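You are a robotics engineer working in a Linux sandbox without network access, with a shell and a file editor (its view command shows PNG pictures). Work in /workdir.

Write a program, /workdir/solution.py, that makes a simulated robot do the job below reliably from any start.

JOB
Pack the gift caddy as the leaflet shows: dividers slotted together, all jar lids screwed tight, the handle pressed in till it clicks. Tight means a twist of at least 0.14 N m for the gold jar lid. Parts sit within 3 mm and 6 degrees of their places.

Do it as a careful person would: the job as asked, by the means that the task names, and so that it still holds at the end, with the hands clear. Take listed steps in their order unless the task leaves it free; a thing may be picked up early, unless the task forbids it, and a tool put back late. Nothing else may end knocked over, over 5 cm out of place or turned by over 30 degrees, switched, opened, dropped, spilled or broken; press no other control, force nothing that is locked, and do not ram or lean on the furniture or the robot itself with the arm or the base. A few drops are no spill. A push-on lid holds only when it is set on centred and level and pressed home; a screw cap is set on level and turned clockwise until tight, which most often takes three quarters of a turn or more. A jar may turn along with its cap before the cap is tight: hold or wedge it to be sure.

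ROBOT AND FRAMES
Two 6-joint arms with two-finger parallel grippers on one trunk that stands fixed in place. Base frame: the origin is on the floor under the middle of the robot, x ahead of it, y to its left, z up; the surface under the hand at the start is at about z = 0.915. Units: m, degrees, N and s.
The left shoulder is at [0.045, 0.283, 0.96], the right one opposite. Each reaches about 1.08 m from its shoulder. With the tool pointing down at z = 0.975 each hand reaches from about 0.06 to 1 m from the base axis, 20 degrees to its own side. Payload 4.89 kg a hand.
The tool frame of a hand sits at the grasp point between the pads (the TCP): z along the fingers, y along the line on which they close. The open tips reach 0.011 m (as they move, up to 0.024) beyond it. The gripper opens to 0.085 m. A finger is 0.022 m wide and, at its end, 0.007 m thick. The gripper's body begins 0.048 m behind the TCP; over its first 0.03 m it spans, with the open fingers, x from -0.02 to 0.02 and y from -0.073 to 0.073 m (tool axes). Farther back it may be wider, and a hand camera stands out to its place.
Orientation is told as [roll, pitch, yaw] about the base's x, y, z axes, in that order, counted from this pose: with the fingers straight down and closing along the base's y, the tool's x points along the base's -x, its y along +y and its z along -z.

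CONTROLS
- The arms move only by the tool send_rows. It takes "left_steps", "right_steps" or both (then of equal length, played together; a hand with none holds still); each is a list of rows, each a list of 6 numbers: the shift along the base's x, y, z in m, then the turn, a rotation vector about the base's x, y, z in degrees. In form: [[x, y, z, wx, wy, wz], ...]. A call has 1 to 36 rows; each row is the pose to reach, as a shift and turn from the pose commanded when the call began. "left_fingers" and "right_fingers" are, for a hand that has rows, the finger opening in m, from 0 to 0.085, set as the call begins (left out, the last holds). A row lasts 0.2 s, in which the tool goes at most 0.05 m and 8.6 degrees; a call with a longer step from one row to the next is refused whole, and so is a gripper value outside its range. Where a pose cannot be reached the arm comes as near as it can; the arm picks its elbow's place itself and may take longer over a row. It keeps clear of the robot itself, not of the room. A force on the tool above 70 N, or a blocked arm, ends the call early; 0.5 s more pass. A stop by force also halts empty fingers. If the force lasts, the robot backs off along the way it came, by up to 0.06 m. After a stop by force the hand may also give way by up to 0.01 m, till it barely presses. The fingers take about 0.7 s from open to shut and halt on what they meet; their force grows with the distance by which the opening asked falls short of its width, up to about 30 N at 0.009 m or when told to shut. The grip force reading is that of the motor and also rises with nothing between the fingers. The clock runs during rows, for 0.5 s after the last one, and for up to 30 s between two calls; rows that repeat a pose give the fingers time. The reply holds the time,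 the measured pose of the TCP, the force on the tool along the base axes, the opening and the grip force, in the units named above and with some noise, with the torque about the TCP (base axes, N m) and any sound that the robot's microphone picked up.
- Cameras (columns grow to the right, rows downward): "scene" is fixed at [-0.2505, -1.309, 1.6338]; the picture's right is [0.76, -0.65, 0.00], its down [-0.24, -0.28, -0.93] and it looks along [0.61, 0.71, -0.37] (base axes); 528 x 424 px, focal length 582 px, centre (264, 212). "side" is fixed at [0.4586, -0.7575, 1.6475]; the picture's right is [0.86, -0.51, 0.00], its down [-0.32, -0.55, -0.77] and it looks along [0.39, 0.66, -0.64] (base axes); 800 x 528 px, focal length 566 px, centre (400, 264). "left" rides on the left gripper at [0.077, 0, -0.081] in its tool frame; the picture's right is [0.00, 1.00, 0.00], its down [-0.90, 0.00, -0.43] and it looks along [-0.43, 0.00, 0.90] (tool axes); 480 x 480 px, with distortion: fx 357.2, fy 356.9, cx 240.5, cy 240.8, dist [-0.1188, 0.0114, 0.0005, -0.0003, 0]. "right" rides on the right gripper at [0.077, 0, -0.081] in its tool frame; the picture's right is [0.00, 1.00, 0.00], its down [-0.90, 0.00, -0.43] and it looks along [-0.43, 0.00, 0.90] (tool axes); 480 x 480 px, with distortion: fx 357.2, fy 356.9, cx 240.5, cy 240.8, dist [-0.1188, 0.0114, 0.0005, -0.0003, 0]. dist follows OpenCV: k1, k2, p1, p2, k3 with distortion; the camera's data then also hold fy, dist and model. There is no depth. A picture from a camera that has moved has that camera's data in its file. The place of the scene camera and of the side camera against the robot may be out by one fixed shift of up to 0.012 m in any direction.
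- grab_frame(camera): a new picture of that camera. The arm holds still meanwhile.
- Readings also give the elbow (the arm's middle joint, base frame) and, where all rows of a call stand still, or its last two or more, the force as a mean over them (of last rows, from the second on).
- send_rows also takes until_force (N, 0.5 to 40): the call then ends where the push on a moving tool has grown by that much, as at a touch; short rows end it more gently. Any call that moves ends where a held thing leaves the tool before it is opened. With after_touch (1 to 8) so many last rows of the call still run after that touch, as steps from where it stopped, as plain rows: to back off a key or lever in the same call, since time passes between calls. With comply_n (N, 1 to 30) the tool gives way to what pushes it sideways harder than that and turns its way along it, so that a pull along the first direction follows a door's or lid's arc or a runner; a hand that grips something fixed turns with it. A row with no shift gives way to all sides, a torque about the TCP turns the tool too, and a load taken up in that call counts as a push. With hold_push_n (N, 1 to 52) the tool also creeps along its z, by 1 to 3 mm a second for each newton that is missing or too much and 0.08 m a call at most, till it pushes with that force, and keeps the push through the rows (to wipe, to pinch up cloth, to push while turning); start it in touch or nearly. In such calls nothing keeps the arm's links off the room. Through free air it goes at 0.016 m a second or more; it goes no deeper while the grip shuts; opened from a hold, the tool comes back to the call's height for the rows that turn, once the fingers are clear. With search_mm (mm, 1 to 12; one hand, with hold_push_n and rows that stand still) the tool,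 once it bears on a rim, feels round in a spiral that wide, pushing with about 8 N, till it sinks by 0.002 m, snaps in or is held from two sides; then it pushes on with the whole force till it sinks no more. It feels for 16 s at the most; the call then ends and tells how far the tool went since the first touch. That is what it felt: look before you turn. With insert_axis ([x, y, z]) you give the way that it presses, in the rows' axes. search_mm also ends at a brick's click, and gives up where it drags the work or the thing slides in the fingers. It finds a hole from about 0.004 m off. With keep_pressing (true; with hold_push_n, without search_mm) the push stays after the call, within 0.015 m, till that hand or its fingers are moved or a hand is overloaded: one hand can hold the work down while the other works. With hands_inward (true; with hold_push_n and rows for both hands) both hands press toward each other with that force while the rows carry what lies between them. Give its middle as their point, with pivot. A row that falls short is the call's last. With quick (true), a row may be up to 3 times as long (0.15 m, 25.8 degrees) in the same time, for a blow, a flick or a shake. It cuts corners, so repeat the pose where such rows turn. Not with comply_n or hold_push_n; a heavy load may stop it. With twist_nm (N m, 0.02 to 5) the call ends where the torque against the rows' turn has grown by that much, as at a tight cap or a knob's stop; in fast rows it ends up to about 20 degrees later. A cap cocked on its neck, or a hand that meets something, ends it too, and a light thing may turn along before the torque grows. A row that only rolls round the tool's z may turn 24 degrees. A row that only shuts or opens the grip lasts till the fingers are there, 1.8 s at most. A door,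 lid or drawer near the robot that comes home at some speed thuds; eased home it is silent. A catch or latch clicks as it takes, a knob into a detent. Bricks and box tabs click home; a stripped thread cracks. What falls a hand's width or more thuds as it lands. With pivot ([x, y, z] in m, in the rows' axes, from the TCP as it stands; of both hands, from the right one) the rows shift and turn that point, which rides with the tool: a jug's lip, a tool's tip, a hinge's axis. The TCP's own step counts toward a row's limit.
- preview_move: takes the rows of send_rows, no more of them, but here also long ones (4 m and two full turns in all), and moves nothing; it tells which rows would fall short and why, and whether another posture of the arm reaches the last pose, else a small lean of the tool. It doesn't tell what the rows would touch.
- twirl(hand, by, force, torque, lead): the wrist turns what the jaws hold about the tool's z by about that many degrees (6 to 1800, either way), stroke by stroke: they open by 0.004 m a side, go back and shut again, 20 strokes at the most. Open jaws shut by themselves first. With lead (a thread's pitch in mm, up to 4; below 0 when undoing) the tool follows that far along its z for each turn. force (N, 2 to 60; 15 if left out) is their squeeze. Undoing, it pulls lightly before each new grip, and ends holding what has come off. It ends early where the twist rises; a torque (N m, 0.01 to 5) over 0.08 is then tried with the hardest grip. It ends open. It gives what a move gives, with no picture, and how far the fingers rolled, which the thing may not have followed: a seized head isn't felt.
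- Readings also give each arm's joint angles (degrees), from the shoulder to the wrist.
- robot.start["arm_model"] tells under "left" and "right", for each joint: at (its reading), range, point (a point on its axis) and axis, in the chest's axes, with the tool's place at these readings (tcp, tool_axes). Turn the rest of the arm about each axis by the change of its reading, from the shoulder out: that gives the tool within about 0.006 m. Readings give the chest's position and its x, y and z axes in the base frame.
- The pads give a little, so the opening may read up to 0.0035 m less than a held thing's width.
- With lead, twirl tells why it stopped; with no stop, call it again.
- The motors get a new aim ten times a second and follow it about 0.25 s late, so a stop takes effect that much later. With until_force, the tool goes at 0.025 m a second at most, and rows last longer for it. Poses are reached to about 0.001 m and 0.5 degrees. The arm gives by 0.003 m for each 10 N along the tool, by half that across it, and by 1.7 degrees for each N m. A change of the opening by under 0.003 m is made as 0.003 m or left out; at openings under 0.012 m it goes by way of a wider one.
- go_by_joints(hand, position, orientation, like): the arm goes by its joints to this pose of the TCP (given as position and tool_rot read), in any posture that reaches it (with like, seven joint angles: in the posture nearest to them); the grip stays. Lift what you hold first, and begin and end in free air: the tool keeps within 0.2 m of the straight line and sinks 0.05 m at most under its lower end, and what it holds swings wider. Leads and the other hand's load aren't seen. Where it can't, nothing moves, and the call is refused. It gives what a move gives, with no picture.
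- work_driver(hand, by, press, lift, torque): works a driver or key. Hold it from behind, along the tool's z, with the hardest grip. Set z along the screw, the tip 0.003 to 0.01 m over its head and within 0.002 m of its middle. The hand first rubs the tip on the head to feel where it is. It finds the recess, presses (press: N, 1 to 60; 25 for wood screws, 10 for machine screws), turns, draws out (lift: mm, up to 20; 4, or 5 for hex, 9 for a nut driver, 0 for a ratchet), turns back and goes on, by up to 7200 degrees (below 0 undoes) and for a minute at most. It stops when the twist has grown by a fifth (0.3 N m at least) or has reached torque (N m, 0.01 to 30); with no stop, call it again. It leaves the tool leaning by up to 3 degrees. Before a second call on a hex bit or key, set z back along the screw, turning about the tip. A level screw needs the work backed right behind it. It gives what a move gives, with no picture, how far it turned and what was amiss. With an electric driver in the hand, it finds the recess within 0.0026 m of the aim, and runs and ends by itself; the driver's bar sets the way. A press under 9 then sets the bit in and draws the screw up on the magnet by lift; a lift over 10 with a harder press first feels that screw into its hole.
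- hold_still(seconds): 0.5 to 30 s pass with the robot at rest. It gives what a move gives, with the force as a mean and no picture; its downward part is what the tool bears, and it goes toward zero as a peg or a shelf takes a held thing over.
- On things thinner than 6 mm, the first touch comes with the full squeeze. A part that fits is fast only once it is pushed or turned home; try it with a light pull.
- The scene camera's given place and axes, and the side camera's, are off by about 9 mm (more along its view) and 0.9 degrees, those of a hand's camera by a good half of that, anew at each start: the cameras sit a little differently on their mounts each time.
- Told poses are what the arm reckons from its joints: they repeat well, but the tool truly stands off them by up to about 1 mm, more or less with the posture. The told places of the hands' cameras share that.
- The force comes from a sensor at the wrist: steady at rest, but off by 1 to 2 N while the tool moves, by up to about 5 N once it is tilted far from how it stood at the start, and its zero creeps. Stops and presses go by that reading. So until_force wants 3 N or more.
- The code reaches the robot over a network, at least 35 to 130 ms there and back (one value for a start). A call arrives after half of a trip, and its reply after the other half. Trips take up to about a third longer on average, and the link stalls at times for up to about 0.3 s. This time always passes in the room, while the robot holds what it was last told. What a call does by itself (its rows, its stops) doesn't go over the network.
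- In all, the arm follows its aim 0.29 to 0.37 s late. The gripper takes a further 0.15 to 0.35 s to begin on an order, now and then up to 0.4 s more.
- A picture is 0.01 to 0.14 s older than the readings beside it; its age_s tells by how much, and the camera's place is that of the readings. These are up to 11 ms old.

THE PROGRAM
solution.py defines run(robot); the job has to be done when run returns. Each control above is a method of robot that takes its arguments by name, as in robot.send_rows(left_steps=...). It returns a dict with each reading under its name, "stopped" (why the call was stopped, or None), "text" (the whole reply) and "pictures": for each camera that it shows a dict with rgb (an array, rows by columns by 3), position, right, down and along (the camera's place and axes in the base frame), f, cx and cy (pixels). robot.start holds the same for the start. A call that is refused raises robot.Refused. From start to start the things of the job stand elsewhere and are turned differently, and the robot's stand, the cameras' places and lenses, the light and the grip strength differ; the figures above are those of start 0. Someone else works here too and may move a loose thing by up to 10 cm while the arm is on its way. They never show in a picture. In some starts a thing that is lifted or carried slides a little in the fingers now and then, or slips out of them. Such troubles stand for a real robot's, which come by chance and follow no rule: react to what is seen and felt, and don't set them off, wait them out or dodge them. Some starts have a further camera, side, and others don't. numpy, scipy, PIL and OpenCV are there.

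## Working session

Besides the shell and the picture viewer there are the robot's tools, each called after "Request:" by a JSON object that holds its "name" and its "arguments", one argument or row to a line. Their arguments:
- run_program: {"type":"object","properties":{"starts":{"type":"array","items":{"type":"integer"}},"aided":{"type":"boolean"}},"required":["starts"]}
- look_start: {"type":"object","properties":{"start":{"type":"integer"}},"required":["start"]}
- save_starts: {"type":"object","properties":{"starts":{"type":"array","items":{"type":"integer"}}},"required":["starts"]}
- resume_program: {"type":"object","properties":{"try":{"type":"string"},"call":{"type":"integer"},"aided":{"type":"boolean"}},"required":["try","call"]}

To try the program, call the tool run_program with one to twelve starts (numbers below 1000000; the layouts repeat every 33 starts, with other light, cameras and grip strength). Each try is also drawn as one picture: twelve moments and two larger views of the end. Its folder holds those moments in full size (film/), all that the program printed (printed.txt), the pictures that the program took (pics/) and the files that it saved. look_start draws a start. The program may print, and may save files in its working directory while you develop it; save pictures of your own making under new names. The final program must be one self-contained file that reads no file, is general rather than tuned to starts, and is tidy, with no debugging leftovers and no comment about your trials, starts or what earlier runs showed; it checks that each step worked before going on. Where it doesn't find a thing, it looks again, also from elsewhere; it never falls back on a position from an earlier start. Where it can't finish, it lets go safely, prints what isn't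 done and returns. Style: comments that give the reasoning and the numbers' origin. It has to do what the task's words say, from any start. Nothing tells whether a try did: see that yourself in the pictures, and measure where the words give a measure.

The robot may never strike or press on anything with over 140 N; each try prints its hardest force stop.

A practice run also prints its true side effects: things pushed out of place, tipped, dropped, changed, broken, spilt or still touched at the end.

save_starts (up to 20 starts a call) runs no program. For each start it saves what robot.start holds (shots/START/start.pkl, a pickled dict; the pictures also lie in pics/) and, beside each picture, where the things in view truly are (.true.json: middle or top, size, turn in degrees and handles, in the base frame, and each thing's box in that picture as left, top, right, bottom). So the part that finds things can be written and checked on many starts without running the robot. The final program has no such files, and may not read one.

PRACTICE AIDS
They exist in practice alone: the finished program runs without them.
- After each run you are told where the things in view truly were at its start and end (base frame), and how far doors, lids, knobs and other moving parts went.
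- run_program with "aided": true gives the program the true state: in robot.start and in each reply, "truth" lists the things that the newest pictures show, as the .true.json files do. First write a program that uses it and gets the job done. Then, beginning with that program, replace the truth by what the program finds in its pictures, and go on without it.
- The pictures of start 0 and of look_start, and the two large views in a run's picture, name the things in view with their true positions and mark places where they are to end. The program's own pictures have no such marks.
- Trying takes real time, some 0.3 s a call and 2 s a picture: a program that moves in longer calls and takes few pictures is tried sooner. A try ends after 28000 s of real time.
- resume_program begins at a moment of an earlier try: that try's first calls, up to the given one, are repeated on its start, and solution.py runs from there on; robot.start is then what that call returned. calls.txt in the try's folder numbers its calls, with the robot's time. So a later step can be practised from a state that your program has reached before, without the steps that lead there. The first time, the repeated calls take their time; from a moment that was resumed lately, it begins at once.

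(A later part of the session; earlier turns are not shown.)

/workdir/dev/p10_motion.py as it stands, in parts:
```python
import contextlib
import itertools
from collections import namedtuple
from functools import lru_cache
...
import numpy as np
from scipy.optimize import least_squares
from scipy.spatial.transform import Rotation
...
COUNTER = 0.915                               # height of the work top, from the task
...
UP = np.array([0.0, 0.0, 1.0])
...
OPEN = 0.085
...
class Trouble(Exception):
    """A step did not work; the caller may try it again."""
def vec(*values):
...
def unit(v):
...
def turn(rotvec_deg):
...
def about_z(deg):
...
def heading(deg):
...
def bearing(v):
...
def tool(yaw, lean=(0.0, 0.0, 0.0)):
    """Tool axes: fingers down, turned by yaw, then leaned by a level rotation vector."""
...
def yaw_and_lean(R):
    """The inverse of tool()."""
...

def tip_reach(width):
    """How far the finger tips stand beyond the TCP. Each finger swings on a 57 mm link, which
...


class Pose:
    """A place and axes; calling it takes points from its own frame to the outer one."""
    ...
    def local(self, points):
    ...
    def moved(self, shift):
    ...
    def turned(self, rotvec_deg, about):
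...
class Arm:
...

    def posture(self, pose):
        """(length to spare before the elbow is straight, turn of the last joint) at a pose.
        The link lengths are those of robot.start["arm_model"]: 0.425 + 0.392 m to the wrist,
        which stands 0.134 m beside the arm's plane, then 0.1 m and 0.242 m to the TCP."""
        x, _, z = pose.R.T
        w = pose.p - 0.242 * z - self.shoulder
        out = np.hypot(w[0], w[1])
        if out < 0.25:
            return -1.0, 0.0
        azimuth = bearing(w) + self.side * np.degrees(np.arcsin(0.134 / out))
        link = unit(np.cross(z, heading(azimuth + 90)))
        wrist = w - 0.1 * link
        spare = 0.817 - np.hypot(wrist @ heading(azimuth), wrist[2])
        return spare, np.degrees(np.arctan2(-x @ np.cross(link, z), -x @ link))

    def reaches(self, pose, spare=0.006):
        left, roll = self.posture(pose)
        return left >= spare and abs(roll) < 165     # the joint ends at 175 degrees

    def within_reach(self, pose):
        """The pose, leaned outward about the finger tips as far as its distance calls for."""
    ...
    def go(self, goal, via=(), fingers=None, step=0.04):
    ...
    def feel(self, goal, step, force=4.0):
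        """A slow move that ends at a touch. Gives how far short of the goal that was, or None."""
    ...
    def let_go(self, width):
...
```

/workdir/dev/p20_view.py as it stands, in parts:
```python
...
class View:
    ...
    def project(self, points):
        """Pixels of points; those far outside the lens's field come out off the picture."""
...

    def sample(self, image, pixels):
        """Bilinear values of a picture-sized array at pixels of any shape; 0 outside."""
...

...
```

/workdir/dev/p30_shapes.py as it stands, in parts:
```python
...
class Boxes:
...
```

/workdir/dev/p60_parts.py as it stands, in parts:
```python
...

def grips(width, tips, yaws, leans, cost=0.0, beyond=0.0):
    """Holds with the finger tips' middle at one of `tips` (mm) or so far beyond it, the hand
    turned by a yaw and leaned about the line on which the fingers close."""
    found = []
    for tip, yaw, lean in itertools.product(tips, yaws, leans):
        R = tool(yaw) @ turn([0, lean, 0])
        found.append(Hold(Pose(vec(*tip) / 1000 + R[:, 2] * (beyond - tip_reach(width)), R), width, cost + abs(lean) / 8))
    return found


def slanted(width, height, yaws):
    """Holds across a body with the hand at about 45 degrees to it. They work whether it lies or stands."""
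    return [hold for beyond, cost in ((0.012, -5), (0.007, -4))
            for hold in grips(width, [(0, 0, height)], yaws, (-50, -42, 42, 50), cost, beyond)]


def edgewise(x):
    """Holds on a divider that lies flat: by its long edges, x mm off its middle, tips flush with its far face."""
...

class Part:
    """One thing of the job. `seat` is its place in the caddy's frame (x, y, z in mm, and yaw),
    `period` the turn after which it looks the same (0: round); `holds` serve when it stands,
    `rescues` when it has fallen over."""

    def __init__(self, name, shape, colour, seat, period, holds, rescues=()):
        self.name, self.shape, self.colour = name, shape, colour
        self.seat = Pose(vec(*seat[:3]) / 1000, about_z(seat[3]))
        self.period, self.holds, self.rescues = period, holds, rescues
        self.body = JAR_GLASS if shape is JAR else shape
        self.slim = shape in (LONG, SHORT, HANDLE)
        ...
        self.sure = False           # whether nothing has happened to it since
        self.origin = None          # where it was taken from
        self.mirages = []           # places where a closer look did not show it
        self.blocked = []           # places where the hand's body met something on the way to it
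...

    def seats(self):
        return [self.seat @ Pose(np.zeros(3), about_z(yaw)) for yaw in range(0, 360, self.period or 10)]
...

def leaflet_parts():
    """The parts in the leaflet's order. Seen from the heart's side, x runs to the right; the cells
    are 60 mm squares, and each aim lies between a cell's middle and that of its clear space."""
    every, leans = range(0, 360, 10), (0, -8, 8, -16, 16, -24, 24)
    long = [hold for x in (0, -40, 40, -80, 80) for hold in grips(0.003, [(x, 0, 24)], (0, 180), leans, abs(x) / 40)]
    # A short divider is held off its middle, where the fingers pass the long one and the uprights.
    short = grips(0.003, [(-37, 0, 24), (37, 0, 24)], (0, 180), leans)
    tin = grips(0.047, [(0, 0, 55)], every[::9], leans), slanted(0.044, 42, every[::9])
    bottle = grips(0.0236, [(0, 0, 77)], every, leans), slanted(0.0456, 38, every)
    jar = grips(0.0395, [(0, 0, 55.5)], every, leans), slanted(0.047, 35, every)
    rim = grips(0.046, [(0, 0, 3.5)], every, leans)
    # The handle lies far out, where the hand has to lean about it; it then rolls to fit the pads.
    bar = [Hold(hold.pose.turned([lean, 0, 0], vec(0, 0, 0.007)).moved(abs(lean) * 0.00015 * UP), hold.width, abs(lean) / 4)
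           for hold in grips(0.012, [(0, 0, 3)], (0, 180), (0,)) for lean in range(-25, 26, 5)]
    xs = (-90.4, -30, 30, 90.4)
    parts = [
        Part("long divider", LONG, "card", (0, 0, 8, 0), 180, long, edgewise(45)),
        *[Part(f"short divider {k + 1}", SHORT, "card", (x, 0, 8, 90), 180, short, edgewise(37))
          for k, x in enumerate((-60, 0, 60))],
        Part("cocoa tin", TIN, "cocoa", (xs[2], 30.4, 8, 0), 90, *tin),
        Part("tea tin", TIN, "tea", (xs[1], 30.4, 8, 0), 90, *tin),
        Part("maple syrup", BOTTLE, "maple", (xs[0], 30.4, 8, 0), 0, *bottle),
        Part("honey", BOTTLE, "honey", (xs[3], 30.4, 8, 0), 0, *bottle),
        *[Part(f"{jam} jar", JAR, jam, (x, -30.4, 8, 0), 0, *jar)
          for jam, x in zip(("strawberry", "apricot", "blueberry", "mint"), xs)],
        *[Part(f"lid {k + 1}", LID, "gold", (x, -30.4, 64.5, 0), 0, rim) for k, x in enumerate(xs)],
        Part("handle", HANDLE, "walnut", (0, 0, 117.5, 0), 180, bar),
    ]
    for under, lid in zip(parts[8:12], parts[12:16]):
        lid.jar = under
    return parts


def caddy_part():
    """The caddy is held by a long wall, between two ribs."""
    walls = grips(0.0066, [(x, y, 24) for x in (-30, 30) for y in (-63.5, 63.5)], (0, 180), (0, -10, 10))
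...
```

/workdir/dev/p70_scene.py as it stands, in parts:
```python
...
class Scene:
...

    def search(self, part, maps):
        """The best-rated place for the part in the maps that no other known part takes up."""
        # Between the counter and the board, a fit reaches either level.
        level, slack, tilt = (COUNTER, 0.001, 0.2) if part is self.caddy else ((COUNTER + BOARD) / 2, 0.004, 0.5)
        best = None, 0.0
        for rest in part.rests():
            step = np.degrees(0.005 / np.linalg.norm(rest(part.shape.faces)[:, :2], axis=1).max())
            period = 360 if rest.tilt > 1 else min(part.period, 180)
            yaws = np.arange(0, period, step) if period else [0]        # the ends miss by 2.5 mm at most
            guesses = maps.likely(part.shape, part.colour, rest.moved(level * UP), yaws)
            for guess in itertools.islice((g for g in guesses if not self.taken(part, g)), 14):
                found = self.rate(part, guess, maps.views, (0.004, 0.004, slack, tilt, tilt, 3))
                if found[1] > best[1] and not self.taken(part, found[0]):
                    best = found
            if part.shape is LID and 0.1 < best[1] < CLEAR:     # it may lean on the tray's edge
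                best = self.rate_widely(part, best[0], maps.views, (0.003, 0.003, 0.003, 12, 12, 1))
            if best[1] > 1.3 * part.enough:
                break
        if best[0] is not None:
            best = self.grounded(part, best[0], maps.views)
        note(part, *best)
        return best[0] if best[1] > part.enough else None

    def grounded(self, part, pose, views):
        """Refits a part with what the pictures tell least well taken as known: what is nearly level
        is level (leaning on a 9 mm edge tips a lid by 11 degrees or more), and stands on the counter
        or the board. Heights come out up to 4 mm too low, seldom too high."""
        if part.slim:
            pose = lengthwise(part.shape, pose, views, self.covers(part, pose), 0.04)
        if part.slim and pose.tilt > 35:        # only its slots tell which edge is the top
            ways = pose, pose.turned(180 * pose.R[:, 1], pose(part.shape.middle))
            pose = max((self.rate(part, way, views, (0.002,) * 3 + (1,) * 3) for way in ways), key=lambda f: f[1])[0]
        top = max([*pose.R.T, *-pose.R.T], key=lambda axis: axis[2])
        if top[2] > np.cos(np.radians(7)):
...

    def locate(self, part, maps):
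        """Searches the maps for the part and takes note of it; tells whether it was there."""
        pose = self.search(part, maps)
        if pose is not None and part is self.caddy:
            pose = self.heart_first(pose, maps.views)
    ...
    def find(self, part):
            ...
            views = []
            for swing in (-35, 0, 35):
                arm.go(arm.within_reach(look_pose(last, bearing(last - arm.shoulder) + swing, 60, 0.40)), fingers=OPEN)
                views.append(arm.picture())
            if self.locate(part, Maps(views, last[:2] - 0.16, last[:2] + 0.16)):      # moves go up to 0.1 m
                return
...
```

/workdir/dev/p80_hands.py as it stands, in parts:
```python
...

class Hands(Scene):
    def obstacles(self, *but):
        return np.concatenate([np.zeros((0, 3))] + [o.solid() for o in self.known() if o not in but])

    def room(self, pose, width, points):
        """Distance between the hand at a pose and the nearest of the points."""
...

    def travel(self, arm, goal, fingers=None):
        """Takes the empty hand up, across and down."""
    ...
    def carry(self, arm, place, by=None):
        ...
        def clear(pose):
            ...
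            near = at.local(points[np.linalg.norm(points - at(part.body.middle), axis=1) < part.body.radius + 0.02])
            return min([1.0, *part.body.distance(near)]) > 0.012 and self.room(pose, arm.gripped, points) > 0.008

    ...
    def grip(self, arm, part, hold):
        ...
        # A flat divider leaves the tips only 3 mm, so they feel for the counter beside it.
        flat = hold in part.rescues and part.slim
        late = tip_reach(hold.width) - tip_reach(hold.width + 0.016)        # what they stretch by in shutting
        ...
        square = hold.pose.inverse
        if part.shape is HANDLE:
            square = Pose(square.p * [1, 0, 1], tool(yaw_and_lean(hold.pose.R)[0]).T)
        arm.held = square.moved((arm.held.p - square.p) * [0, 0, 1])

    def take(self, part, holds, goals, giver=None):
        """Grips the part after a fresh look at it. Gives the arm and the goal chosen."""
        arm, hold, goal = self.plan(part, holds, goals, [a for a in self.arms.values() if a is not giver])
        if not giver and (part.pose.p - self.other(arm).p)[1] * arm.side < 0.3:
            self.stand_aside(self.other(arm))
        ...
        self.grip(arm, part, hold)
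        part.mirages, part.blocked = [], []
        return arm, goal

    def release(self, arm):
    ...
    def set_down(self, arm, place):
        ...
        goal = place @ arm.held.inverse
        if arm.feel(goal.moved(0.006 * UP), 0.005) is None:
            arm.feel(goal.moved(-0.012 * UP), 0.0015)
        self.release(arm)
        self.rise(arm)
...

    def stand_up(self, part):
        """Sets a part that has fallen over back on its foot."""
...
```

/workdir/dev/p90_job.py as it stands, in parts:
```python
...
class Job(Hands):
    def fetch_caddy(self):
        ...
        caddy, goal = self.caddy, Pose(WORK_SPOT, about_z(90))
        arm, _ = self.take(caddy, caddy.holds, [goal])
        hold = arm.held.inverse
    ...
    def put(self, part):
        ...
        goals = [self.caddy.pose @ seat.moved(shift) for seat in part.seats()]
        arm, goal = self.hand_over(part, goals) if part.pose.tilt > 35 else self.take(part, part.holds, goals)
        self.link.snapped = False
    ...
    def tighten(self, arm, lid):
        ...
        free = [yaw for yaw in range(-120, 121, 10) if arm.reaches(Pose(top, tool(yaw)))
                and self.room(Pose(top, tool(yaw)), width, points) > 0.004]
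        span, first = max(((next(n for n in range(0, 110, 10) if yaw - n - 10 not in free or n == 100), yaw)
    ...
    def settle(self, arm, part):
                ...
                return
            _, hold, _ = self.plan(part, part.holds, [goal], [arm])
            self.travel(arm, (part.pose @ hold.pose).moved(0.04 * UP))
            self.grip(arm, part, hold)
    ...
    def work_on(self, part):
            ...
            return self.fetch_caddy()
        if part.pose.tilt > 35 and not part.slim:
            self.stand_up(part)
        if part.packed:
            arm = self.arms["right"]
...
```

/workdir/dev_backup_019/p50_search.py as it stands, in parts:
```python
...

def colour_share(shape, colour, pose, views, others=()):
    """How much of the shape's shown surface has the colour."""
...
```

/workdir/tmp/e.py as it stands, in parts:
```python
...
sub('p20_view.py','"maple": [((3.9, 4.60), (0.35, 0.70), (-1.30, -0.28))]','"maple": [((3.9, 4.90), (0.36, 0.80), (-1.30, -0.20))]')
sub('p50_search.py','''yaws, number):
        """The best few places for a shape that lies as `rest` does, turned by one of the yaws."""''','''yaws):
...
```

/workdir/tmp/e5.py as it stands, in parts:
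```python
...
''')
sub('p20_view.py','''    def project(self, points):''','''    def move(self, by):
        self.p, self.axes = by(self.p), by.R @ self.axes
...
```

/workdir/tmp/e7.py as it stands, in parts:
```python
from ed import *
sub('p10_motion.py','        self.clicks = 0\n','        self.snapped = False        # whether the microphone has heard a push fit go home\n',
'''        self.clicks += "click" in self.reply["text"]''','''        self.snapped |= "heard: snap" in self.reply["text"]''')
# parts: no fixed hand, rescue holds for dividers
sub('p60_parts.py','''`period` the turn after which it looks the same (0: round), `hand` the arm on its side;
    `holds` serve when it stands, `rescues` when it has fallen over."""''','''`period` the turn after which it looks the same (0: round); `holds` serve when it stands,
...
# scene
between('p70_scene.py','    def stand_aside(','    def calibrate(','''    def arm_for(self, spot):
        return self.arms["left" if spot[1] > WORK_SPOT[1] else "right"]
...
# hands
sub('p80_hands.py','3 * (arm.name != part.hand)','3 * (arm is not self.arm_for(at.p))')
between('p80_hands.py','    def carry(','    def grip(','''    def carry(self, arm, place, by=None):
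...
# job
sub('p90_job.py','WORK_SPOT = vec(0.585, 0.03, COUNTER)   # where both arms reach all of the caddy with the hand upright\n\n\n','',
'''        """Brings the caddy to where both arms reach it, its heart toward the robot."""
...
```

```bash
cd /workdir && cp -r dev dev_backup_021
cd tmp && cat > e8.py <<'E'
from ed import *
between('p10_motion.py','    def posture(self, pose):','    def reaches(self', '''    def posture(self, pose):
        """(length to spare before the elbow is straight, turn of the last joint, the two ends of
        the wrist's housing) at a pose. The lengths are those of robot.start["arm_model"]: 0.425 +
        0.392 m to the wrist, which reaches 0.134 m out of the arm's plane, then 0.1 m and 0.242 m."""
        x, _, z = pose.R.T
        w = pose.p - 0.242 * z - self.shoulder
        out = np.hypot(w[0], w[1])
        if out < 0.25:
            return -1.0, 0.0, np.array([pose.p, pose.p])
        azimuth = bearing(w) + self.side * np.degrees(np.arcsin(0.134 / out))
        link = unit(np.cross(z, heading(azimuth + 90)))
        wrist = w - 0.1 * link
        spare = 0.817 - np.hypot(wrist @ heading(azimuth), wrist[2])
        roll = np.degrees(np.arctan2(-x @ np.cross(link, z), -x @ link))
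        return spare, roll, self.shoulder + [wrist, wrist + self.side * 0.134 * heading(azimuth + 90)]

''')
sub('p10_motion.py','left, roll = self.posture(pose)','left, roll, _ = self.posture(pose)')
sub('p10_motion.py','''def tip_reach(width):''','''def slant(pose):
    """How far a tool leans from pointing straight down, in degrees."""
    return 180 - pose.tilt


def tip_reach(width):''')
sub('p20_view.py','''    def sample(self, image, pixels):''','''    def without(self, things):
        """A copy that takes no notice of the pixels that cover any of these sets of points."""
        view = copy.copy(self)
        view.clear = self.clear.copy()
        for points in things:
            pixels = np.clip(self.project(points), -2000, 2000).round().astype(np.int32)
            cv2.fillConvexPoly(view.clear, cv2.convexHull(pixels), 0)
        return view

    def sample(self, image, pixels):''')
sub('p10_motion.py','import contextlib\n','import contextlib\nimport copy\n')
sub('p50_search.py','''def colour_share(''','''def colour_field(colour, views, centre, half, others):
    """A grid over the counter, indexed [x, y, z], of how much the views that see each point show
    the colour there. A point that none sees counts as 0.25, one inside a known thing as -1."""
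    layers = []
    for z in np.arange(COUNTER, COUNTER + 0.16, 2 * CELL):
        grid = level_grid(centre, half, 2 * CELL, z)
        points = grid.reshape(-1, 3)
        seen = np.array([in_sight(points, view, others) for view in views])
        tint = np.array([view.likeness(colour, view.project(points)) for view in views])
        layer = ((tint * seen).sum(0) + 0.125) / (seen.sum(0) + 0.5)
        for shape, pose in others:
            layer[shape.inside(pose.local(points))] = -1
        layers.append(layer.reshape(grid.shape[:2]))
    return np.dstack([-np.ones_like(layers[0]), *layers])


def tumbled(shape, colour, views, centre, others, half=0.14):
    """Poses, best first, for a shape that may lie any way and at any height round a spot: many
    random ones climb to where the shape is full of the colour and a shell round it is not."""
    field = colour_field(colour, views, centre, half, others)
    corner = vec(centre[0] - half, centre[1] - half, COUNTER - 2 * CELL)
    rng = np.random.default_rng(0)
    skin = rng.permutation(shape.faces)[:70] - shape.middle
    extent = np.abs(skin).max(0)
    body, shell = skin * np.maximum(1 - 0.002 / extent, 0), skin * (1 + 0.009 / extent)

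    def merit(p, R):
        inside, outside = [map_coordinates(field, ((p[:, None] + q @ R.transpose(0, 2, 1) - corner) / (2 * CELL)).T,
                                           order=1, mode="nearest") for q in (body, shell)]
        return inside.mean(0) - 0.6 * np.maximum(outside, 0).mean(0)

    odds = np.maximum(field - 0.5 * uniform_filter(np.maximum(field, 0), 25), 0).ravel() ** 4 + 1e-12
    p = corner + 2 * CELL * np.array(np.unravel_index(rng.choice(odds.size, 4000, p=odds / odds.sum()), field.shape)).T
    R = Rotation.random(len(p), 0).as_matrix()
    score = merit(p, R)
    for k, step in enumerate(np.geomspace(0.012, 0.001, 60)):
        best = np.argsort(-score)[:max(int(4000 * 0.85 ** k), 400)]
        p, R, score = p[best], R[best], score[best]
        new_p = p + rng.normal(size=p.shape) * step * rng.random((len(p), 1))
        new_R = turn(np.degrees(rng.normal(size=p.shape) * step / shape.radius) * 2 * rng.random((len(p), 1))) @ R
        new = merit(new_p, new_R)
        better = new > score
        p[better], R[better], score[better] = new_p[better], new_R[better], new[better]
    # Poses are told apart by their middle and their top; a fit bridges 6 mm.
    marks, left = np.c_[p, p + shape.radius * R[:, :, 2]], np.argsort(-score)
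    while len(left):
        yield Pose(p[left[0]] - R[left[0]] @ shape.middle, R[left[0]])
        left = left[np.abs(marks[left] - marks[left[0]]).max(1) > 0.006]


def colour_share(''')
sub('p10_motion.py','from scipy.optimize','from scipy.ndimage import map_coordinates, uniform_filter\nfrom scipy.optimize')

# parts
between('p60_parts.py','def grips(','def edgewise(','''def grips(width, tips, yaws, leans, cost=0.0, beyond=0.0):
    """Holds with the finger tips' middle at one of `tips` (mm) or so far beyond it, the hand
    turned by a yaw and leaned about the line on which the fingers close."""
    found = []
    for tip, yaw, lean in itertools.product(tips, yaws, leans):
        R = tool(yaw) @ turn([0, lean, 0])
        found.append(Hold(Pose(vec(*tip) / 1000 + R[:, 2] * (beyond - tip_reach(width)), R), width, cost))
    return found


def all_round(width, tips, yaws, beyond):
    """Holds from every side, for a part that may lie any way. Deeper ones are safer."""
    return [hold for k, depth in enumerate(beyond) for hold in grips(width, tips, yaws, range(-180, 180, 9), k, depth)]


''')
between('p60_parts.py','class Part:','        self.body = ','''class Part:
    """One thing of the job. `seat` is its place in the caddy's frame (x, y, z in mm, and yaw),
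    `period` the turn after which it looks the same (0: round). With `holds` it can be packed;
    `rescues` serve to set it right when it has fallen, `edges` when it is a flat divider."""

    def __init__(self, name, shape, colour, seat, period, holds, rescues=(), edges=()):
        self.name, self.shape, self.colour = name, shape, colour
        self.seat = Pose(vec(*seat[:3]) / 1000, about_z(seat[3]))
        self.period, self.holds, self.rescues, self.edges = period, holds, rescues, edges
''')
sub('p60_parts.py','''        self.origin = None          # where it was taken from
''','''        self.origin = None          # where it was last taken from
''')
between('p60_parts.py','    def seats(self):','def leaflet_parts','''    def spins(self):
        return [Pose(np.zeros(3), about_z(yaw)) for yaw in range(0, 360, self.period or 10)]

    def seats(self):
        return [self.seat @ spin for spin in self.spins()]

    def tipped(self, angle):
        """Its pose over the origin when it is tipped by an angle and touches the level z = 0."""
        pose = Pose(np.zeros(3), turn([angle, 0, 0]))
        return pose.moved(-pose(self.shape.middle) * [1, 1, 0] - self.lowest(pose) * UP)

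    def rests(self):
        """The ways in which it usually lies on a level, upright first."""
        return [self.tipped(angle) for angle in ([0] if self.shape in (CADDY, LID) else [0, 90])]


''')
between('p60_parts.py','    every, leans = ','    for under, lid in','''    every, leans = range(0, 360, 10), (0, -8, 8, -16, 16, -24, 24)
    long = ([hold for x in (0, -40, 40, -80, 80) for hold in grips(0.003, [(x, 0, 24)], (0, 180), leans, abs(x) / 40)],
            all_round(0.003, [(x, 0, 21) for x in (-105, -80, -30, 30, 80, 105)], (0, 180), (0, -0.008)), edgewise(45))
    # A short divider is held off its middle, where the fingers pass the long one and the uprights.
    short = (grips(0.003, [(-37, 0, 24), (37, 0, 24)], (0, 180), leans),
             all_round(0.003, [(x, 0, 21) for x in (-45, -20, 20, 45)], (0, 180), (0, -0.008)), edgewise(37))
    tin = (grips(0.047, [(0, 0, 55)], every[::9], leans),
           all_round(0.044, [(0, 0, 42), (0, 0, 20)], every[::9], (0.012, 0.004)))
    bottle = (grips(0.0236, [(0, 0, 77)], every, leans),
              all_round(0.0456, [(0, 0, 38), (0, 0, 18)], every, (0.012, 0.007)))
    jar = (grips(0.0395, [(0, 0, 55.5)], every, leans),
           all_round(0.047, [(0, 0, 35), (0, 0, 18)], every, (0.012, 0.007)))
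    rim = grips(0.046, [(0, 0, 3.5)], every, leans), all_round(0.046, [(0, 0, 6), (0, 0, -1)], every, (0.005,))
    # The handle lies far out, where the hand has to lean about it; it then rolls to fit the pads.
    bar = [Hold(hold.pose.turned([lean, 0, 0], vec(0, 0, 0.007)).moved(abs(lean) * 0.00015 * UP), hold.width, abs(lean) / 8)
           for hold in grips(0.012, [(0, 0, 3)], (0, 180), (0,)) for lean in range(-25, 26, 5)]
    rolled = [Hold(hold.pose.turned([roll, 0, 0], HANDLE.middle), 0.0135 if roll % 180 else 0.012, abs(hold.pose.p[0]) * 30)
              for hold in grips(0.012, [(x, 0, 3) for x in (-60, -30, 0, 30, 60)], (0, 180), leans) for roll in (0, 90, 270)]
    xs = (-90.4, -30, 30, 90.4)
    parts = [
        Part("long divider", LONG, "card", (0, 0, 8, 0), 180, *long),
        *[Part(f"short divider {k + 1}", SHORT, "card", (x, 0, 8, 90), 180, *short) for k, x in enumerate((-60, 0, 60))],
        Part("cocoa tin", TIN, "cocoa", (xs[2], 30.4, 8, 0), 90, *tin),
        Part("tea tin", TIN, "tea", (xs[1], 30.4, 8, 0), 90, *tin),
        Part("maple syrup", BOTTLE, "maple", (xs[0], 30.4, 8, 0), 0, *bottle),
        Part("honey", BOTTLE, "honey", (xs[3], 30.4, 8, 0), 0, *bottle),
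        *[Part(f"{jam} jar", JAR, jam, (x, -30.4, 8, 0), 0, *jar)
          for jam, x in zip(("strawberry", "apricot", "blueberry", "mint"), xs)],
        *[Part(f"lid {k + 1}", LID, "gold", (x, -30.4, 64.5, 0), 0, *rim) for k, x in enumerate(xs)],
        Part("handle", HANDLE, "walnut", (0, 0, 117.5, 0), 180, bar, rolled),
    ]
''')

# scene
between('p70_scene.py','    def search(self, part, maps):','    def grounded(','''    def search(self, part, maps):
        """The best-rated level place for the part in the maps that no other known part takes up."""
        # Between the counter and the board, a fit reaches either level.
        level, slack, tilt = (COUNTER, 0.001, 0.2) if part is self.caddy else ((COUNTER + BOARD) / 2, 0.004, 0.5)
        best = None, 0.0
        for rest in part.rests():
            step = np.degrees(0.005 / np.linalg.norm(rest(part.shape.faces)[:, :2], axis=1).max())
            period = 360 if rest.tilt > 1 else min(part.period, 180)
            yaws = np.arange(0, period, step) if period else [0]        # the ends miss by 2.5 mm at most
            guesses = maps.likely(part.shape, part.colour, rest.moved(level * UP), yaws)
            for guess in itertools.islice((g for g in guesses if not self.taken(part, g)), 14):
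                found = self.rate(part, guess, maps.views, (0.004, 0.004, slack, tilt, tilt, 3))
                if found[1] > best[1] and not self.taken(part, found[0]):
                    best = found
            if part.shape is LID and 0.1 < best[1] < CLEAR:     # it may lean on the tray's edge
                best = self.rate_widely(part, best[0], maps.views, (0.003, 0.003, 0.003, 12, 12, 1))
            if best[1] > 1.3 * part.enough and part.origin is None:
                break
        return best

    def search_fallen(self, part, views, spot):
        """The same for a part that may lean on something or lie on top of it."""
        near = [o for o in self.known(part) if np.linalg.norm(o.pose.p - spot) < 0.3]
        blind = [view.without(o.pose(o.shape.hull) for o in near if o.colour == part.colour) for view in views]
        guesses = tumbled(part.shape, part.colour, blind, spot, [(o.shape, o.pose) for o in near])
        swing = np.degrees(0.005 / part.shape.radius)
        spread = (0.004, 0.004, 0.004, swing, swing, swing)
        found = [self.rate(part, guess, views, spread, (8, 5, 3, 2)) for guess in itertools.islice(guesses, 30)]
        found = [f for f in found if not self.taken(part, f[0])]
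        return self.rate_widely(part, max(found, key=lambda f: f[1])[0], views, spread) if found else (None, 0.0)

''')
sub('p70_scene.py','''        if part.slim and pose.tilt > 35:        # only its slots tell which edge is the top
            ways = pose, pose.turned(180 * pose.R[:, 1], pose(part.shape.middle))
            pose = max((self.rate(part, way, views, (0.002,) * 3 + (1,) * 3) for way in ways), key=lambda f: f[1])[0]
''','''        if part.origin is not None and part is not self.caddy:      # it may have fallen end over end
            ways = sorted((pose, pose.turned(180 * pose.R[:, 1], pose(part.shape.middle))), key=lambda way: way.tilt)
            rated = [self.rate(part, way, views, (0.002,) * 3 + (1,) * 3) for way in ways]
            say("ways", [(round(r, 2), round(p.tilt)) for p, r in rated])
            pose = rated[int(rated[1][1] > rated[0][1] and part.shape is not HANDLE)][0]
''')
between('p70_scene.py','    def locate(self, part, maps):','        if pose is not None and part is self.caddy:','''    def locate(self, part, maps, spot=None):
        """Searches the maps for the part, and for any pose round a spot where it may have fallen.
        Takes note of it, and tells whether it was there."""
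        pose, rating = self.search(part, maps)
        if spot is not None and rating < CLEAR and part is not self.caddy:
            note(part, pose, rating, "level")
            pose, rating = max((pose, rating), self.search_fallen(part, maps.views, spot), key=lambda f: f[1])
        if pose is not None:
            pose, rating = self.grounded(part, pose, maps.views)
        note(part, pose, rating)
        pose = pose if rating > part.enough else None
''')
sub('p70_scene.py','''            for swing in (-35, 0, 35):
                arm.go(arm.within_reach(look_pose(last, bearing(last - arm.shoulder) + swing, 60, 0.40)), fingers=OPEN)''',
'''            for swing, dip in ((-40, 58), (0, 74), (40, 58)):
                pose = look_pose(last + 0.03 * UP, bearing(last - arm.shoulder) + swing, dip, 0.37)
                arm.go(arm.within_reach(pose), fingers=OPEN)''',
'last[:2] + 0.16)):      # moves','last[:2] + 0.16), last):      # moves')

# hands
between('p80_hands.py','    def room(self','    def travel(','''    def room(self, arm, pose, width, points, floor=COUNTER):
        """Distance from the hand and the wrist at a pose to the nearest of the points, or 4 mm more
        than to the floor, whose height is known well. The wrist's housing is 0.066 m in radius."""
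        hand = hand_shape(round(1000 * width))
        near = pose.local(points[np.linalg.norm(points - pose([0, 0, -0.05]), axis=1) < 0.135])
        gaps = [pose(hand.hull)[:, 2].min() - floor + 0.004, *hand.distance(near)]
        for end in arm.posture(pose)[2] if slant(pose) > 30 else ():
            gaps.append(np.linalg.norm(points - end, axis=1).min(initial=end[2] - COUNTER) - 0.066 - 0.015)
        return min(gaps)

    def crowding(self, *args):
        """A cost that starts where less than 6 mm of room are left."""
        return (max(0.006 - self.room(*args), 0) / 0.002) ** 2

    def plan(self, part, holds, goals, arms=None):
        """Chooses the arm, the hold and one of the part's equivalent goals: within reach, as upright
        as may be, and with room for the hand both where it is taken and where it is let go."""
        points, floor = self.obstacles(part, part.jar), min(part.lowest(part.pose), BOARD)
        takes, ends = [], {}
        for arm, hold in itertools.product(arms or self.arms.values(), holds):
            at = part.pose @ hold.pose
            if slant(at) < 66 and arm.reaches(at) and arm.reaches(at.moved(0.025 * UP)):
                shy = sum(12 * np.exp(-np.sum((at(WRIST) - p) ** 2) / 0.05 ** 2) for p in part.blocked)
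                awkward = (arm.posture(at)[1] / 100) ** 2 + (4 * at.R[2, 1]) ** 2 + 3 * (arm is not self.arm_for(at.p))
                takes.append((hold.cost + shy + awkward + slant(at) / 8, arm, hold))
        best = 35.0, None, None, None       # as much as fingers that cut 6 mm into something
        downs = np.array([goal.R[2] for goal in goals])
        for cost, arm, hold in sorted(takes, key=lambda take: take[0]):
            if cost < best[0]:
                cost += self.crowding(arm, part.pose @ hold.pose, hold.width + 0.016, points, floor)
            # Only a divider that is handed over ends up in a level hand.
            for k in np.flatnonzero(downs @ hold.pose.R[:, 2] < (0.1 if holds is part.edges else -0.5)) if cost < best[0] else ():
                at = goals[k] @ hold.pose
                key = arm.name, *np.round(at.p, 3), *np.round(at.R.ravel(), 2)     # round parts repeat them
                if key not in ends:
                    reached = arm.reaches(at) and arm.reaches(at.moved(0.1 * UP))
                    ends[key] = ((arm.posture(at)[1] / 130) ** 2 + (slant(at) / 30) ** 2
                                 + self.crowding(arm, at, hold.width + 0.006, points) if reached else np.inf)
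                best = min(best, (cost + ends[key], arm, hold, goals[k]), key=lambda b: b[0])
        if best[1]: say("plan", part.name, round(best[0], 2), best[1].name, np.round(np.r_[yaw_and_lean((part.pose @ best[2].pose).R)]), np.round(np.r_[yaw_and_lean((best[3] @ best[2].pose).R)]), round(best[3].tilt))
        return Plan(*best[1:]) if best[1] else None

''')
sub('p80_hands.py','''

class Hands(Scene):''','''
Plan = namedtuple("Plan", "arm hold goal")


class Hands(Scene):''',
'self.room(pose, arm.gripped, points) > 0.008','self.room(arm, pose, arm.gripped, points, BOARD) > 0.008',
'flat = hold in part.rescues and part.slim','flat = any(hold is edge for edge in part.edges)',
'''    def take(self, part, holds, goals, giver=None):
        """Grips the part after a fresh look at it. Gives the arm and the goal chosen."""
        arm, hold, goal = self.plan(part, holds, goals, [a for a in self.arms.values() if a is not giver])
''','''    def take(self, part, plan, giver=None):
        """Grips the part as planned, after a fresh look at it."""
        if plan is None:
            raise Trouble(f"there is no room to take the {part.name}")
        arm, hold, _ = plan
''','''        part.mirages, part.blocked = [], []
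        return arm, goal
''','''        part.mirages, part.blocked = [], []
        return plan
''',
'''        if part.shape is HANDLE:
            square''','''        if any(hold is usual for usual in part.holds) and part.shape is HANDLE:
            square''',
'''        if arm.feel(goal.moved(0.006 * UP), 0.005) is None:
            arm.feel(goal.moved(-0.012 * UP), 0.0015)
''','''        spare = goal(hand_shape(round(1000 * arm.gripped)).hull)[:, 2].min() - COUNTER - 0.002
        if arm.feel(goal.moved(max(0.006, -spare) * UP), 0.005) is None:
            arm.feel(goal.moved(max(-0.012, -spare) * UP), 0.0015)
''')
between('p80_hands.py','    def stand_up(self, part):',None,'''    def set_right(self, part):
        """Sets a part that cannot be packed as it lies on its foot at a free spot. The hand turns it
        by 120 degrees at most, so from upside down it is let go where it topples further: a lid
        and the handle onto their foot, all else onto its side."""
        spot = self.free_spot(part)
        halfway = {LID: (55, 63), HANDLE: (45,), LONG: (30, 150), SHORT: (30, 150)}.get(part.shape, (90,))
        for angle in (0, *halfway):
            plan = self.plan(part, part.rescues, [Pose(spot + 0.008 * UP * bool(angle), about_z(yaw)) @ part.tipped(angle) @ spin
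                                                  for yaw in range(0, 360, 20) for spin in part.spins()[:36 if angle else 1]])
            if plan:
                break
        arm, _, goal = self.take(part, plan)
        self.set_down(arm, goal)
        if angle:
            self.find(part)
        else:
            part.pose = Pose([*part.pose.p[:2], COUNTER], about_z(part.pose.yaw))

    def meetings(self, giver):
        """Where a divider is handed over: beside the caddy, within reach of the taking hand from
        above, and high enough for the wrist of the giving hand, which is level, to clear the counter."""
        return [Pose([0.57, WORK_SPOT[1] - giver.side * 0.23, 1.10], about_z(yaw)) for yaw in (-90, 90)]

    def hand_over(self, part, plan, goals):
        """Takes a divider that lies flat by its edges, and holds it upright for the other hand to
        take by its faces."""
        giver, _, meeting = self.take(part, plan)
        self.stand_aside(self.other(giver))
        self.carry(giver, meeting.turned([0, 90, 0], meeting.p))
        giver.go(meeting @ giver.held.inverse)
        holds = [hold for hold in part.holds if hold.pose.p[0] * np.sign(part.pose.local(giver.p)[0]) < -0.02]
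        origin, plan = part.origin, self.take(part, self.plan(part, holds, goals, [self.other(giver)]), giver)
        giver.let_go(0.06)
        giver.go(giver.aim.moved(-0.08 * giver.R[:, 2]), step=0.02)
        giver.go(Pose(giver.aim.p + [0, giver.side * 0.3, 0.08], giver.aim.R))
        self.stand_aside(giver)
        part.origin = Pose(self.free_spot(part), about_z(part.pose.yaw))
        return plan

    def pick_up(self, part, goals):
        """Gets the part into a hand the right way up for one of the goals, however it lies."""
        for _ in range(3):
            plan, giver = self.plan(part, part.holds, goals), self.arm_for(part.pose.p)
            if plan:
                break
            plan = part.edges and self.plan(part, part.edges, self.meetings(giver), [giver])
            if plan:
                return self.hand_over(part, plan, goals)
            self.set_right(part)
        return self.take(part, plan or None)
''')
sub('p80_hands.py','origin, plan = part.origin, self.take(','plan = self.take(')
sub('p90_job.py','arm, _ = self.take(caddy, caddy.holds, [goal])','arm = self.take(caddy, self.plan(caddy, caddy.holds, [goal])).arm',
'arm, goal = self.hand_over(part, goals) if part.pose.tilt > 35 else self.take(part, part.holds, goals)','arm, _, goal = self.pick_up(part, goals)',
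'self.room(Pose(top, tool(yaw)), width, points)','self.room(arm, Pose(top, tool(yaw)), width, points)',
'''            _, hold, _ = self.plan(part, part.holds, [goal], [arm])
''','''            plan = self.plan(part, part.holds, [goal], [arm])
            if plan is None:
                break
            hold = plan.hold
''','''        if part.pose.tilt > 35 and not part.slim:
            self.stand_up(part)
''','')
E
python e8.py && cd .. && ./build.sh 99 && cd tmp && cat > h2.py <<'E'
from h1 import *
import offline
offline.say=print
job=mkjob('020_start10',2)
for part in job.parts:
    if part.jar: continue
    t=time.time(); goals=[job.caddy.pose@s for s in part.seats()]
    pl=job.plan(part,part.holds,goals)
    if not pl:
        spot=job.free_spot(part)
        pl=job.plan(part,part.rescues,[Pose(spot,about_z(y)) for y in range(0,360,20)])
    print('   ',round(time.time()-t,2))
E
python h2.py; grep ' plan ' ../runs/020_start10/log.txt | cut -c1-120
```

```text
plan long divider 0.78 left [86. -0. -0.  0.] [-90.   0.   0.  -0.] 0
    0.04
plan short divider 1 1.42 left [86. -8.  1.  0.] [-0.  0.  8. -0.] 0
    0.04
plan short divider 2 0.42 left [86. -0. -0.  0.] [-0.  0.  0. -0.] 0
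    0.01
plan short divider 3 1.49 left [86. -8.  1.  0.] [-0.  0.  8. -0.] 0
    0.05
plan cocoa tin 0.06 left [-3.  0. -0.  0.] [-0.  0.  0. -0.] 0
    0.02
plan tea tin 0.05 left [-3. -0.  0.  0.] [-0.  0.  0. -0.] 0
    0.01
plan maple syrup 1.21 right [-0. -0. -8.  0.] [80.  8. -1.  0.] 0
    0.1
plan honey 1.13 right [ 0.  0. -8.  0.] [50.  6. -5.  0.] 0
    0.09
plan strawberry jar 0.0 right [-0.  0. -0.  0.] [40.  0.  0. -0.] 0
    0.12
plan apricot jar 0.0 right [10. -0. -0.  0.] [30.  0.  0. -0.] 0
    0.11
plan blueberry jar 8.19 right [-89.  45.   1.  -0.] [-10.  -8. -44.   0.] 0
    1.34
plan mint jar 0.17 right [-0.  0.  0. -0.] [-30.   0.   0.  -0.] 0
    0.12
plan handle 4.21 right [-91.  -0. -10.   0.] [90.  0. 10. -0.] 0
    0.02
#46 plan caddy 1.1400 left [82. -0.  0.  0.] [-90.   0.  -0.   0.]
#63 plan long divider 0.7800 left [86. -0. -0.  0.] [-90.   0.   0.  -0.]
#87 plan short divider 1 1.3500 left [86. -8.  1.  0.] [ 0. -0.  8.  0.]
#110 plan short divider 2 0.4200 left [86. -0. -0.  0.] [ 0. -0.  0.  0.]
#133 plan short divider 3 1.4200 left [86. -8.  1.  0.] [ 0. -0.  8.  0.]
#158 plan cocoa tin 0.0600 left [-3.  0. -0.  0.] [ 0.  0.  0. -0.]
#179 plan cocoa tin 0.1100 left [ 0.  0. -0.  0.] [ 0.  0.  0. -0.]
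#192 plan tea tin 0.3000 left [-3. -0.  0.  0.] [-90.   0.   0.  -0.]
#209 plan tea tin 0.2900 left [-2.  0.  0. -0.] [-90.   0.   0.  -0.]
#229 plan maple syrup 1.1400 right [-0. -0. -8.  0.] [80.  8. -1.  0.]
#251 plan honey 1.0600 right [ 0.  0. -8.  0.] [50.  6. -5.  0.]
#272 plan strawberry jar 0.0000 right [-0.  0. -0.  0.] [40. -0.  0.  0.]
#293 plan apricot jar 0.0000 right [10. -0. -0.  0.] [30. -0.  0.  0.]
#314 plan blueberry jar 0.5400 right [-89.  48.   1.  -0.] [ -0.  -0. -42.   0.]
#324 plan blueberry jar 1.2500 right [-84.  48.  -6.   0.] [ -0.  -0. -42.   0.]
#339 plan blueberry jar 0.0100 right [ 0.  0. -0.  0.] [40. -0.  0.  0.]
#360 plan mint jar 0.2400 right [-0.  0.  0. -0.] [-40.  -0.   0.   0.]
#381 plan mint jar 0.6100 right [-39.   0.  -0.   0.] [-39.   0.  -0.   0.]
#394 plan lid 1 0.0700 right [30. -0.  0.  0.] [40. -0.  0.  0.]
#451 plan lid 2 1.1900 right [10.  0.  0. -0.] [40. -0.  0.  0.]
#500 plan lid 2 2.1500 right [40.  5. -6.  0.] [40.  5. -6.  0.]
#513 plan lid 3 0.8100 right [-0.  0.  0. -0.] [40. -0.  0.  0.]
#569 plan lid 3 0.9200 right [40.  0. -0.  0.] [40.  0. -0.  0.]
#582 plan lid 4 0.5000 right [ 30.  11. -13.   0.] [-40.  -0.   0.   0.]
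#644 plan lid 4 0.7100 right [86.  0. -0.  0.] [86.  0. -0.  0.]
#688 plan handle 4.2900 right [ 89.  -0. -10.   0.] [ 90.  -0. -10.   0.]
```

Request:
{"name": "run_program", "arguments": {
  "starts": [29,18,0],
  "aided": true
}}

```text
start 29: the program ran to its end; ended at 1114 s after 531 calls; force stops 0; side effects: none; picture: runs/022_start29/film.png
truly, at the start (base frame, m): pine gift caddy middle [0.734, 0.317, 0.983], turned 160.0 degrees; long card divider middle [0.914, 0.683, 0.945], turned -91.0 degrees; short card divider middle [0.855, 0.754, 0.945], turned -91.0 degrees; short card divider middle [0.8, 0.755, 0.945], turned -91.0 degrees; short card divider middle [0.745, 0.756, 0.945], turned -91.0 degrees; strawberry jam jar middle [0.832, -0.16, 0.957], turned -90.0 degrees; apricot jam jar middle [0.832, -0.02, 0.957], turned -90.0 degrees; blueberry jam jar middle [0.832, -0.23, 0.957], turned -90.0 degrees; mint jelly jar middle [0.832, -0.09, 0.957], turned -90.0 degrees; maple syrup bottle middle [0.908, -0.055, 0.97], turned -90.0 degrees; blue tea tin middle [0.78, 0.61, 0.962], turned -91.0 degrees; teal cocoa tin middle [0.856, 0.609, 0.962], turned -91.0 degrees; honey bottle middle [0.903, -0.215, 0.97], turned 128.0 degrees; gold jar lid middle [0.76, -0.02, 0.93], turned -90.0 degrees; gold jar lid middle [0.76, -0.09, 0.93], turned -90.0 degrees; gold jar lid middle [0.76, -0.16, 0.93], turned -90.0 degrees
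truly, at the end (base frame, m): pine gift caddy middle [0.585, 0.031, 0.983], turned 90.0 degrees; long card divider middle [0.585, 0.031, 0.944], turned -90.0 degrees; short card divider middle [0.585, 0.031, 0.944], turned -180.0 degrees; short card divider middle [0.585, 0.091, 0.944], turned -180.0 degrees; short card divider middle [0.586, -0.029, 0.944], turned -180.0 degrees; strawberry jam jar middle [0.616, -0.059, 0.956], turned -71.0 degrees; apricot jam jar middle [0.615, 0.001, 0.956], turned -79.0 degrees; blueberry jam jar middle [0.615, 0.061, 0.956], turned -60.0 degrees; mint jelly jar middle [0.613, 0.122, 0.956], turned -131.0 degrees; maple syrup bottle middle [0.554, -0.06, 0.969], turned -100.0 degrees; blue tea tin middle [0.555, -0.001, 0.961], turned -180.0 degrees; teal cocoa tin middle [0.555, 0.06, 0.961], turned -89.0 degrees; honey bottle middle [0.554, 0.12, 0.969], turned 168.0 degrees; gold jar lid middle [0.76, -0.02, 0.93], turned -90.0 degrees; gold jar lid middle [0.76, -0.09, 0.93], turned -90.0 degrees; gold jar lid middle [0.76, -0.16, 0.93], turned -90.0 degrees
nts, *again, handle]], self.end]
                                            ~~~~~~~~~~~~^^^^^^
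  File "solution.py", line 1798, in attempt
    say("TROUBLE", trouble, part.pose.p if part.pose else None, "t", self.link.reply["t"])
    ~~~^^^^^^^^^^^^^^^^^^^^^^^^^^^^^^^^^^^^^^^^^^^^^^^^^^^^^^^^^^^^^^^^^^^^^^^^^^^^^^^^^^^
  File "solution.py", line 1850, in say
    if _T[0]>MAXT: _L.write('ABORT '+str(w)+'\n'); _L.flush(); raise RuntimeError('too many troubles')
                                                               ^^^^^^^^^^^^^^^^^^^^^^^^^^^^^^^^^^^^^^^
RuntimeError: too many troubles

start 18: the program ran to its end; ended at 1473 s after 639 calls; force stops 0; side effects: tea napkin was pushed out of place; picture: runs/022_start18/film.png
truly, at the start (base frame, m): pine gift caddy middle [0.801, 0.087, 0.983], turned -109.0 degrees; long card divider middle [0.868, 0.46, 0.945], turned -98.0 degrees; short card divider middle [0.819, 0.538, 0.945], turned -98.0 degrees; short card divider middle [0.764, 0.546, 0.945], turned -98.0 degrees; short card divider middle [0.71, 0.554, 0.945], turned -98.0 degrees; strawberry jam jar middle [0.839, -0.335, 0.957], turned -83.0 degrees; apricot jam jar middle [0.822, -0.196, 0.957], turned -83.0 degrees; blueberry jam jar middle [0.934, -0.487, 0.938], turned -176.0 degrees; mint jelly jar middle [0.831, -0.265, 0.957], turned -83.0 degrees; maple syrup bottle middle [0.902, -0.221, 0.97], turned -83.0 degrees; blue tea tin middle [0.726, 0.405, 0.962], turned -98.0 degrees; teal cocoa tin middle [0.801, 0.394, 0.962], turned -98.0 degrees; honey bottle middle [0.849, -0.397, 0.97], turned 16.0 degrees; gold jar lid middle [0.751, -0.204, 0.93], turned -83.0 degrees; gold jar lid middle [0.759, -0.274, 0.93], turned -83.0 degrees; gold jar lid middle [0.767, -0.343, 0.93], turned -83.0 degrees
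truly, at the end (base frame, m): pine gift caddy middle [0.75, -0.219, 0.983], turned 44.0 degrees; long card divider middle [0.75, -0.219, 0.944], turned 44.0 degrees; short card divider middle [0.751, -0.219, 0.944], turned 135.0 degrees; short card divider middle [0.707, -0.262, 0.944], turned 134.0 degrees; short card divider middle [0.794, -0.177, 0.944], turned 134.0 degrees; strawberry jam jar middle [0.713, -0.303, 0.956], turned -99.0 degrees; apricot jam jar middle [0.75, -0.27, 0.956], turned -117.0 degrees; blueberry jam jar middle [0.793, -0.22, 0.956], turned 173.0 degrees; mint jelly jar middle [0.835, -0.178, 0.956], turned -158.0 degrees; maple syrup bottle middle [0.664, -0.26, 0.969], turned -139.0 degrees; blue tea tin middle [0.707, -0.218, 0.961], turned 135.0 degrees; teal cocoa tin middle [0.75, -0.176, 0.961], turned 44.0 degrees; honey bottle middle [0.793, -0.135, 0.969], turned 20.0 degrees; gold jar lid middle [0.713, -0.303, 0.986], turned 10.0 degrees; gold jar lid middle [0.75, -0.27, 0.988], turned -92.0 degrees; gold jar lid middle [0.598, -0.376, 0.921], turned -166.0 degrees
nts, *again, handle]], self.end]
                                            ~~~~~~~~~~~~^^^^^^
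  File "solution.py", line 1798, in attempt
    say("TROUBLE", trouble, part.pose.p if part.pose else None, "t", self.link.reply["t"])
    ~~~^^^^^^^^^^^^^^^^^^^^^^^^^^^^^^^^^^^^^^^^^^^^^^^^^^^^^^^^^^^^^^^^^^^^^^^^^^^^^^^^^^^
  File "solution.py", line 1850, in say
    if _T[0]>MAXT: _L.write('ABORT '+str(w)+'\n'); _L.flush(); raise RuntimeError('too many troubles')
                                                               ^^^^^^^^^^^^^^^^^^^^^^^^^^^^^^^^^^^^^^^
RuntimeError: too many troubles

start 0: the program ran to its end; ended at 1451 s after 629 calls; force stops 0; side effects: none; picture: runs/022_start0/film.png
truly, at the start (base frame, m): pine gift caddy middle [0.733, 0.084, 0.983], turned -172.0 degrees; long card divider middle [0.884, 0.473, 0.945], turned -81.0 degrees; short card divider middle [0.814, 0.533, 0.945], turned -81.0 degrees; short card divider middle [0.76, 0.524, 0.945], turned -81.0 degrees; short card divider middle [0.705, 0.515, 0.945], turned -81.0 degrees; strawberry jam jar middle [0.853, -0.345, 0.957], turned -85.0 degrees; apricot jam jar middle [0.841, -0.206, 0.957], turned -85.0 degrees; blueberry jam jar middle [0.85, -0.443, 0.957], turned 177.0 degrees; mint jelly jar middle [0.847, -0.276, 0.957], turned -85.0 degrees; maple syrup bottle middle [0.92, -0.234, 0.97], turned -85.0 degrees; blue tea tin middle [0.766, 0.378, 0.962], turned -81.0 degrees; teal cocoa tin middle [0.841, 0.39, 0.962], turned -81.0 degrees; honey bottle middle [0.917, -0.4, 0.97], turned 97.0 degrees; gold jar lid middle [0.769, -0.212, 0.93], turned -85.0 degrees; gold jar lid middle [0.775, -0.282, 0.93], turned -85.0 degrees; gold jar lid middle [0.781, -0.352, 0.93], turned -85.0 degrees
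truly, at the end (base frame, m): pine gift caddy middle [0.586, 0.03, 0.983], turned 90.0 degrees; long card divider middle [0.586, 0.031, 0.944], turned 90.0 degrees; short card divider middle [0.586, 0.031, 0.944], turned -180.0 degrees; short card divider middle [0.586, 0.091, 0.944], turned -180.0 degrees; short card divider middle [0.586, -0.03, 0.944], turned -180.0 degrees; strawberry jam jar middle [0.617, -0.06, 0.956], turned -60.0 degrees; apricot jam jar middle [0.617, 0.001, 0.956], turned -64.0 degrees; blueberry jam jar middle [0.616, 0.061, 0.956], turned -136.0 degrees; mint jelly jar middle [0.616, 0.12, 0.956], turned -116.0 degrees; maple syrup bottle middle [0.556, -0.06, 0.969], turned -92.0 degrees; blue tea tin middle [0.555, 0.0, 0.961], turned -180.0 degrees; teal cocoa tin middle [0.556, 0.06, 0.961], turned -90.0 degrees; honey bottle middle [0.555, 0.12, 0.969], turned 147.0 degrees; gold jar lid middle [0.616, 0.061, 0.986], turned 39.0 degrees; gold jar lid middle [0.617, -0.06, 0.986], turned 56.0 degrees; gold jar lid middle [0.617, 0.001, 0.986], turned 61.0 degrees
not done: []
```

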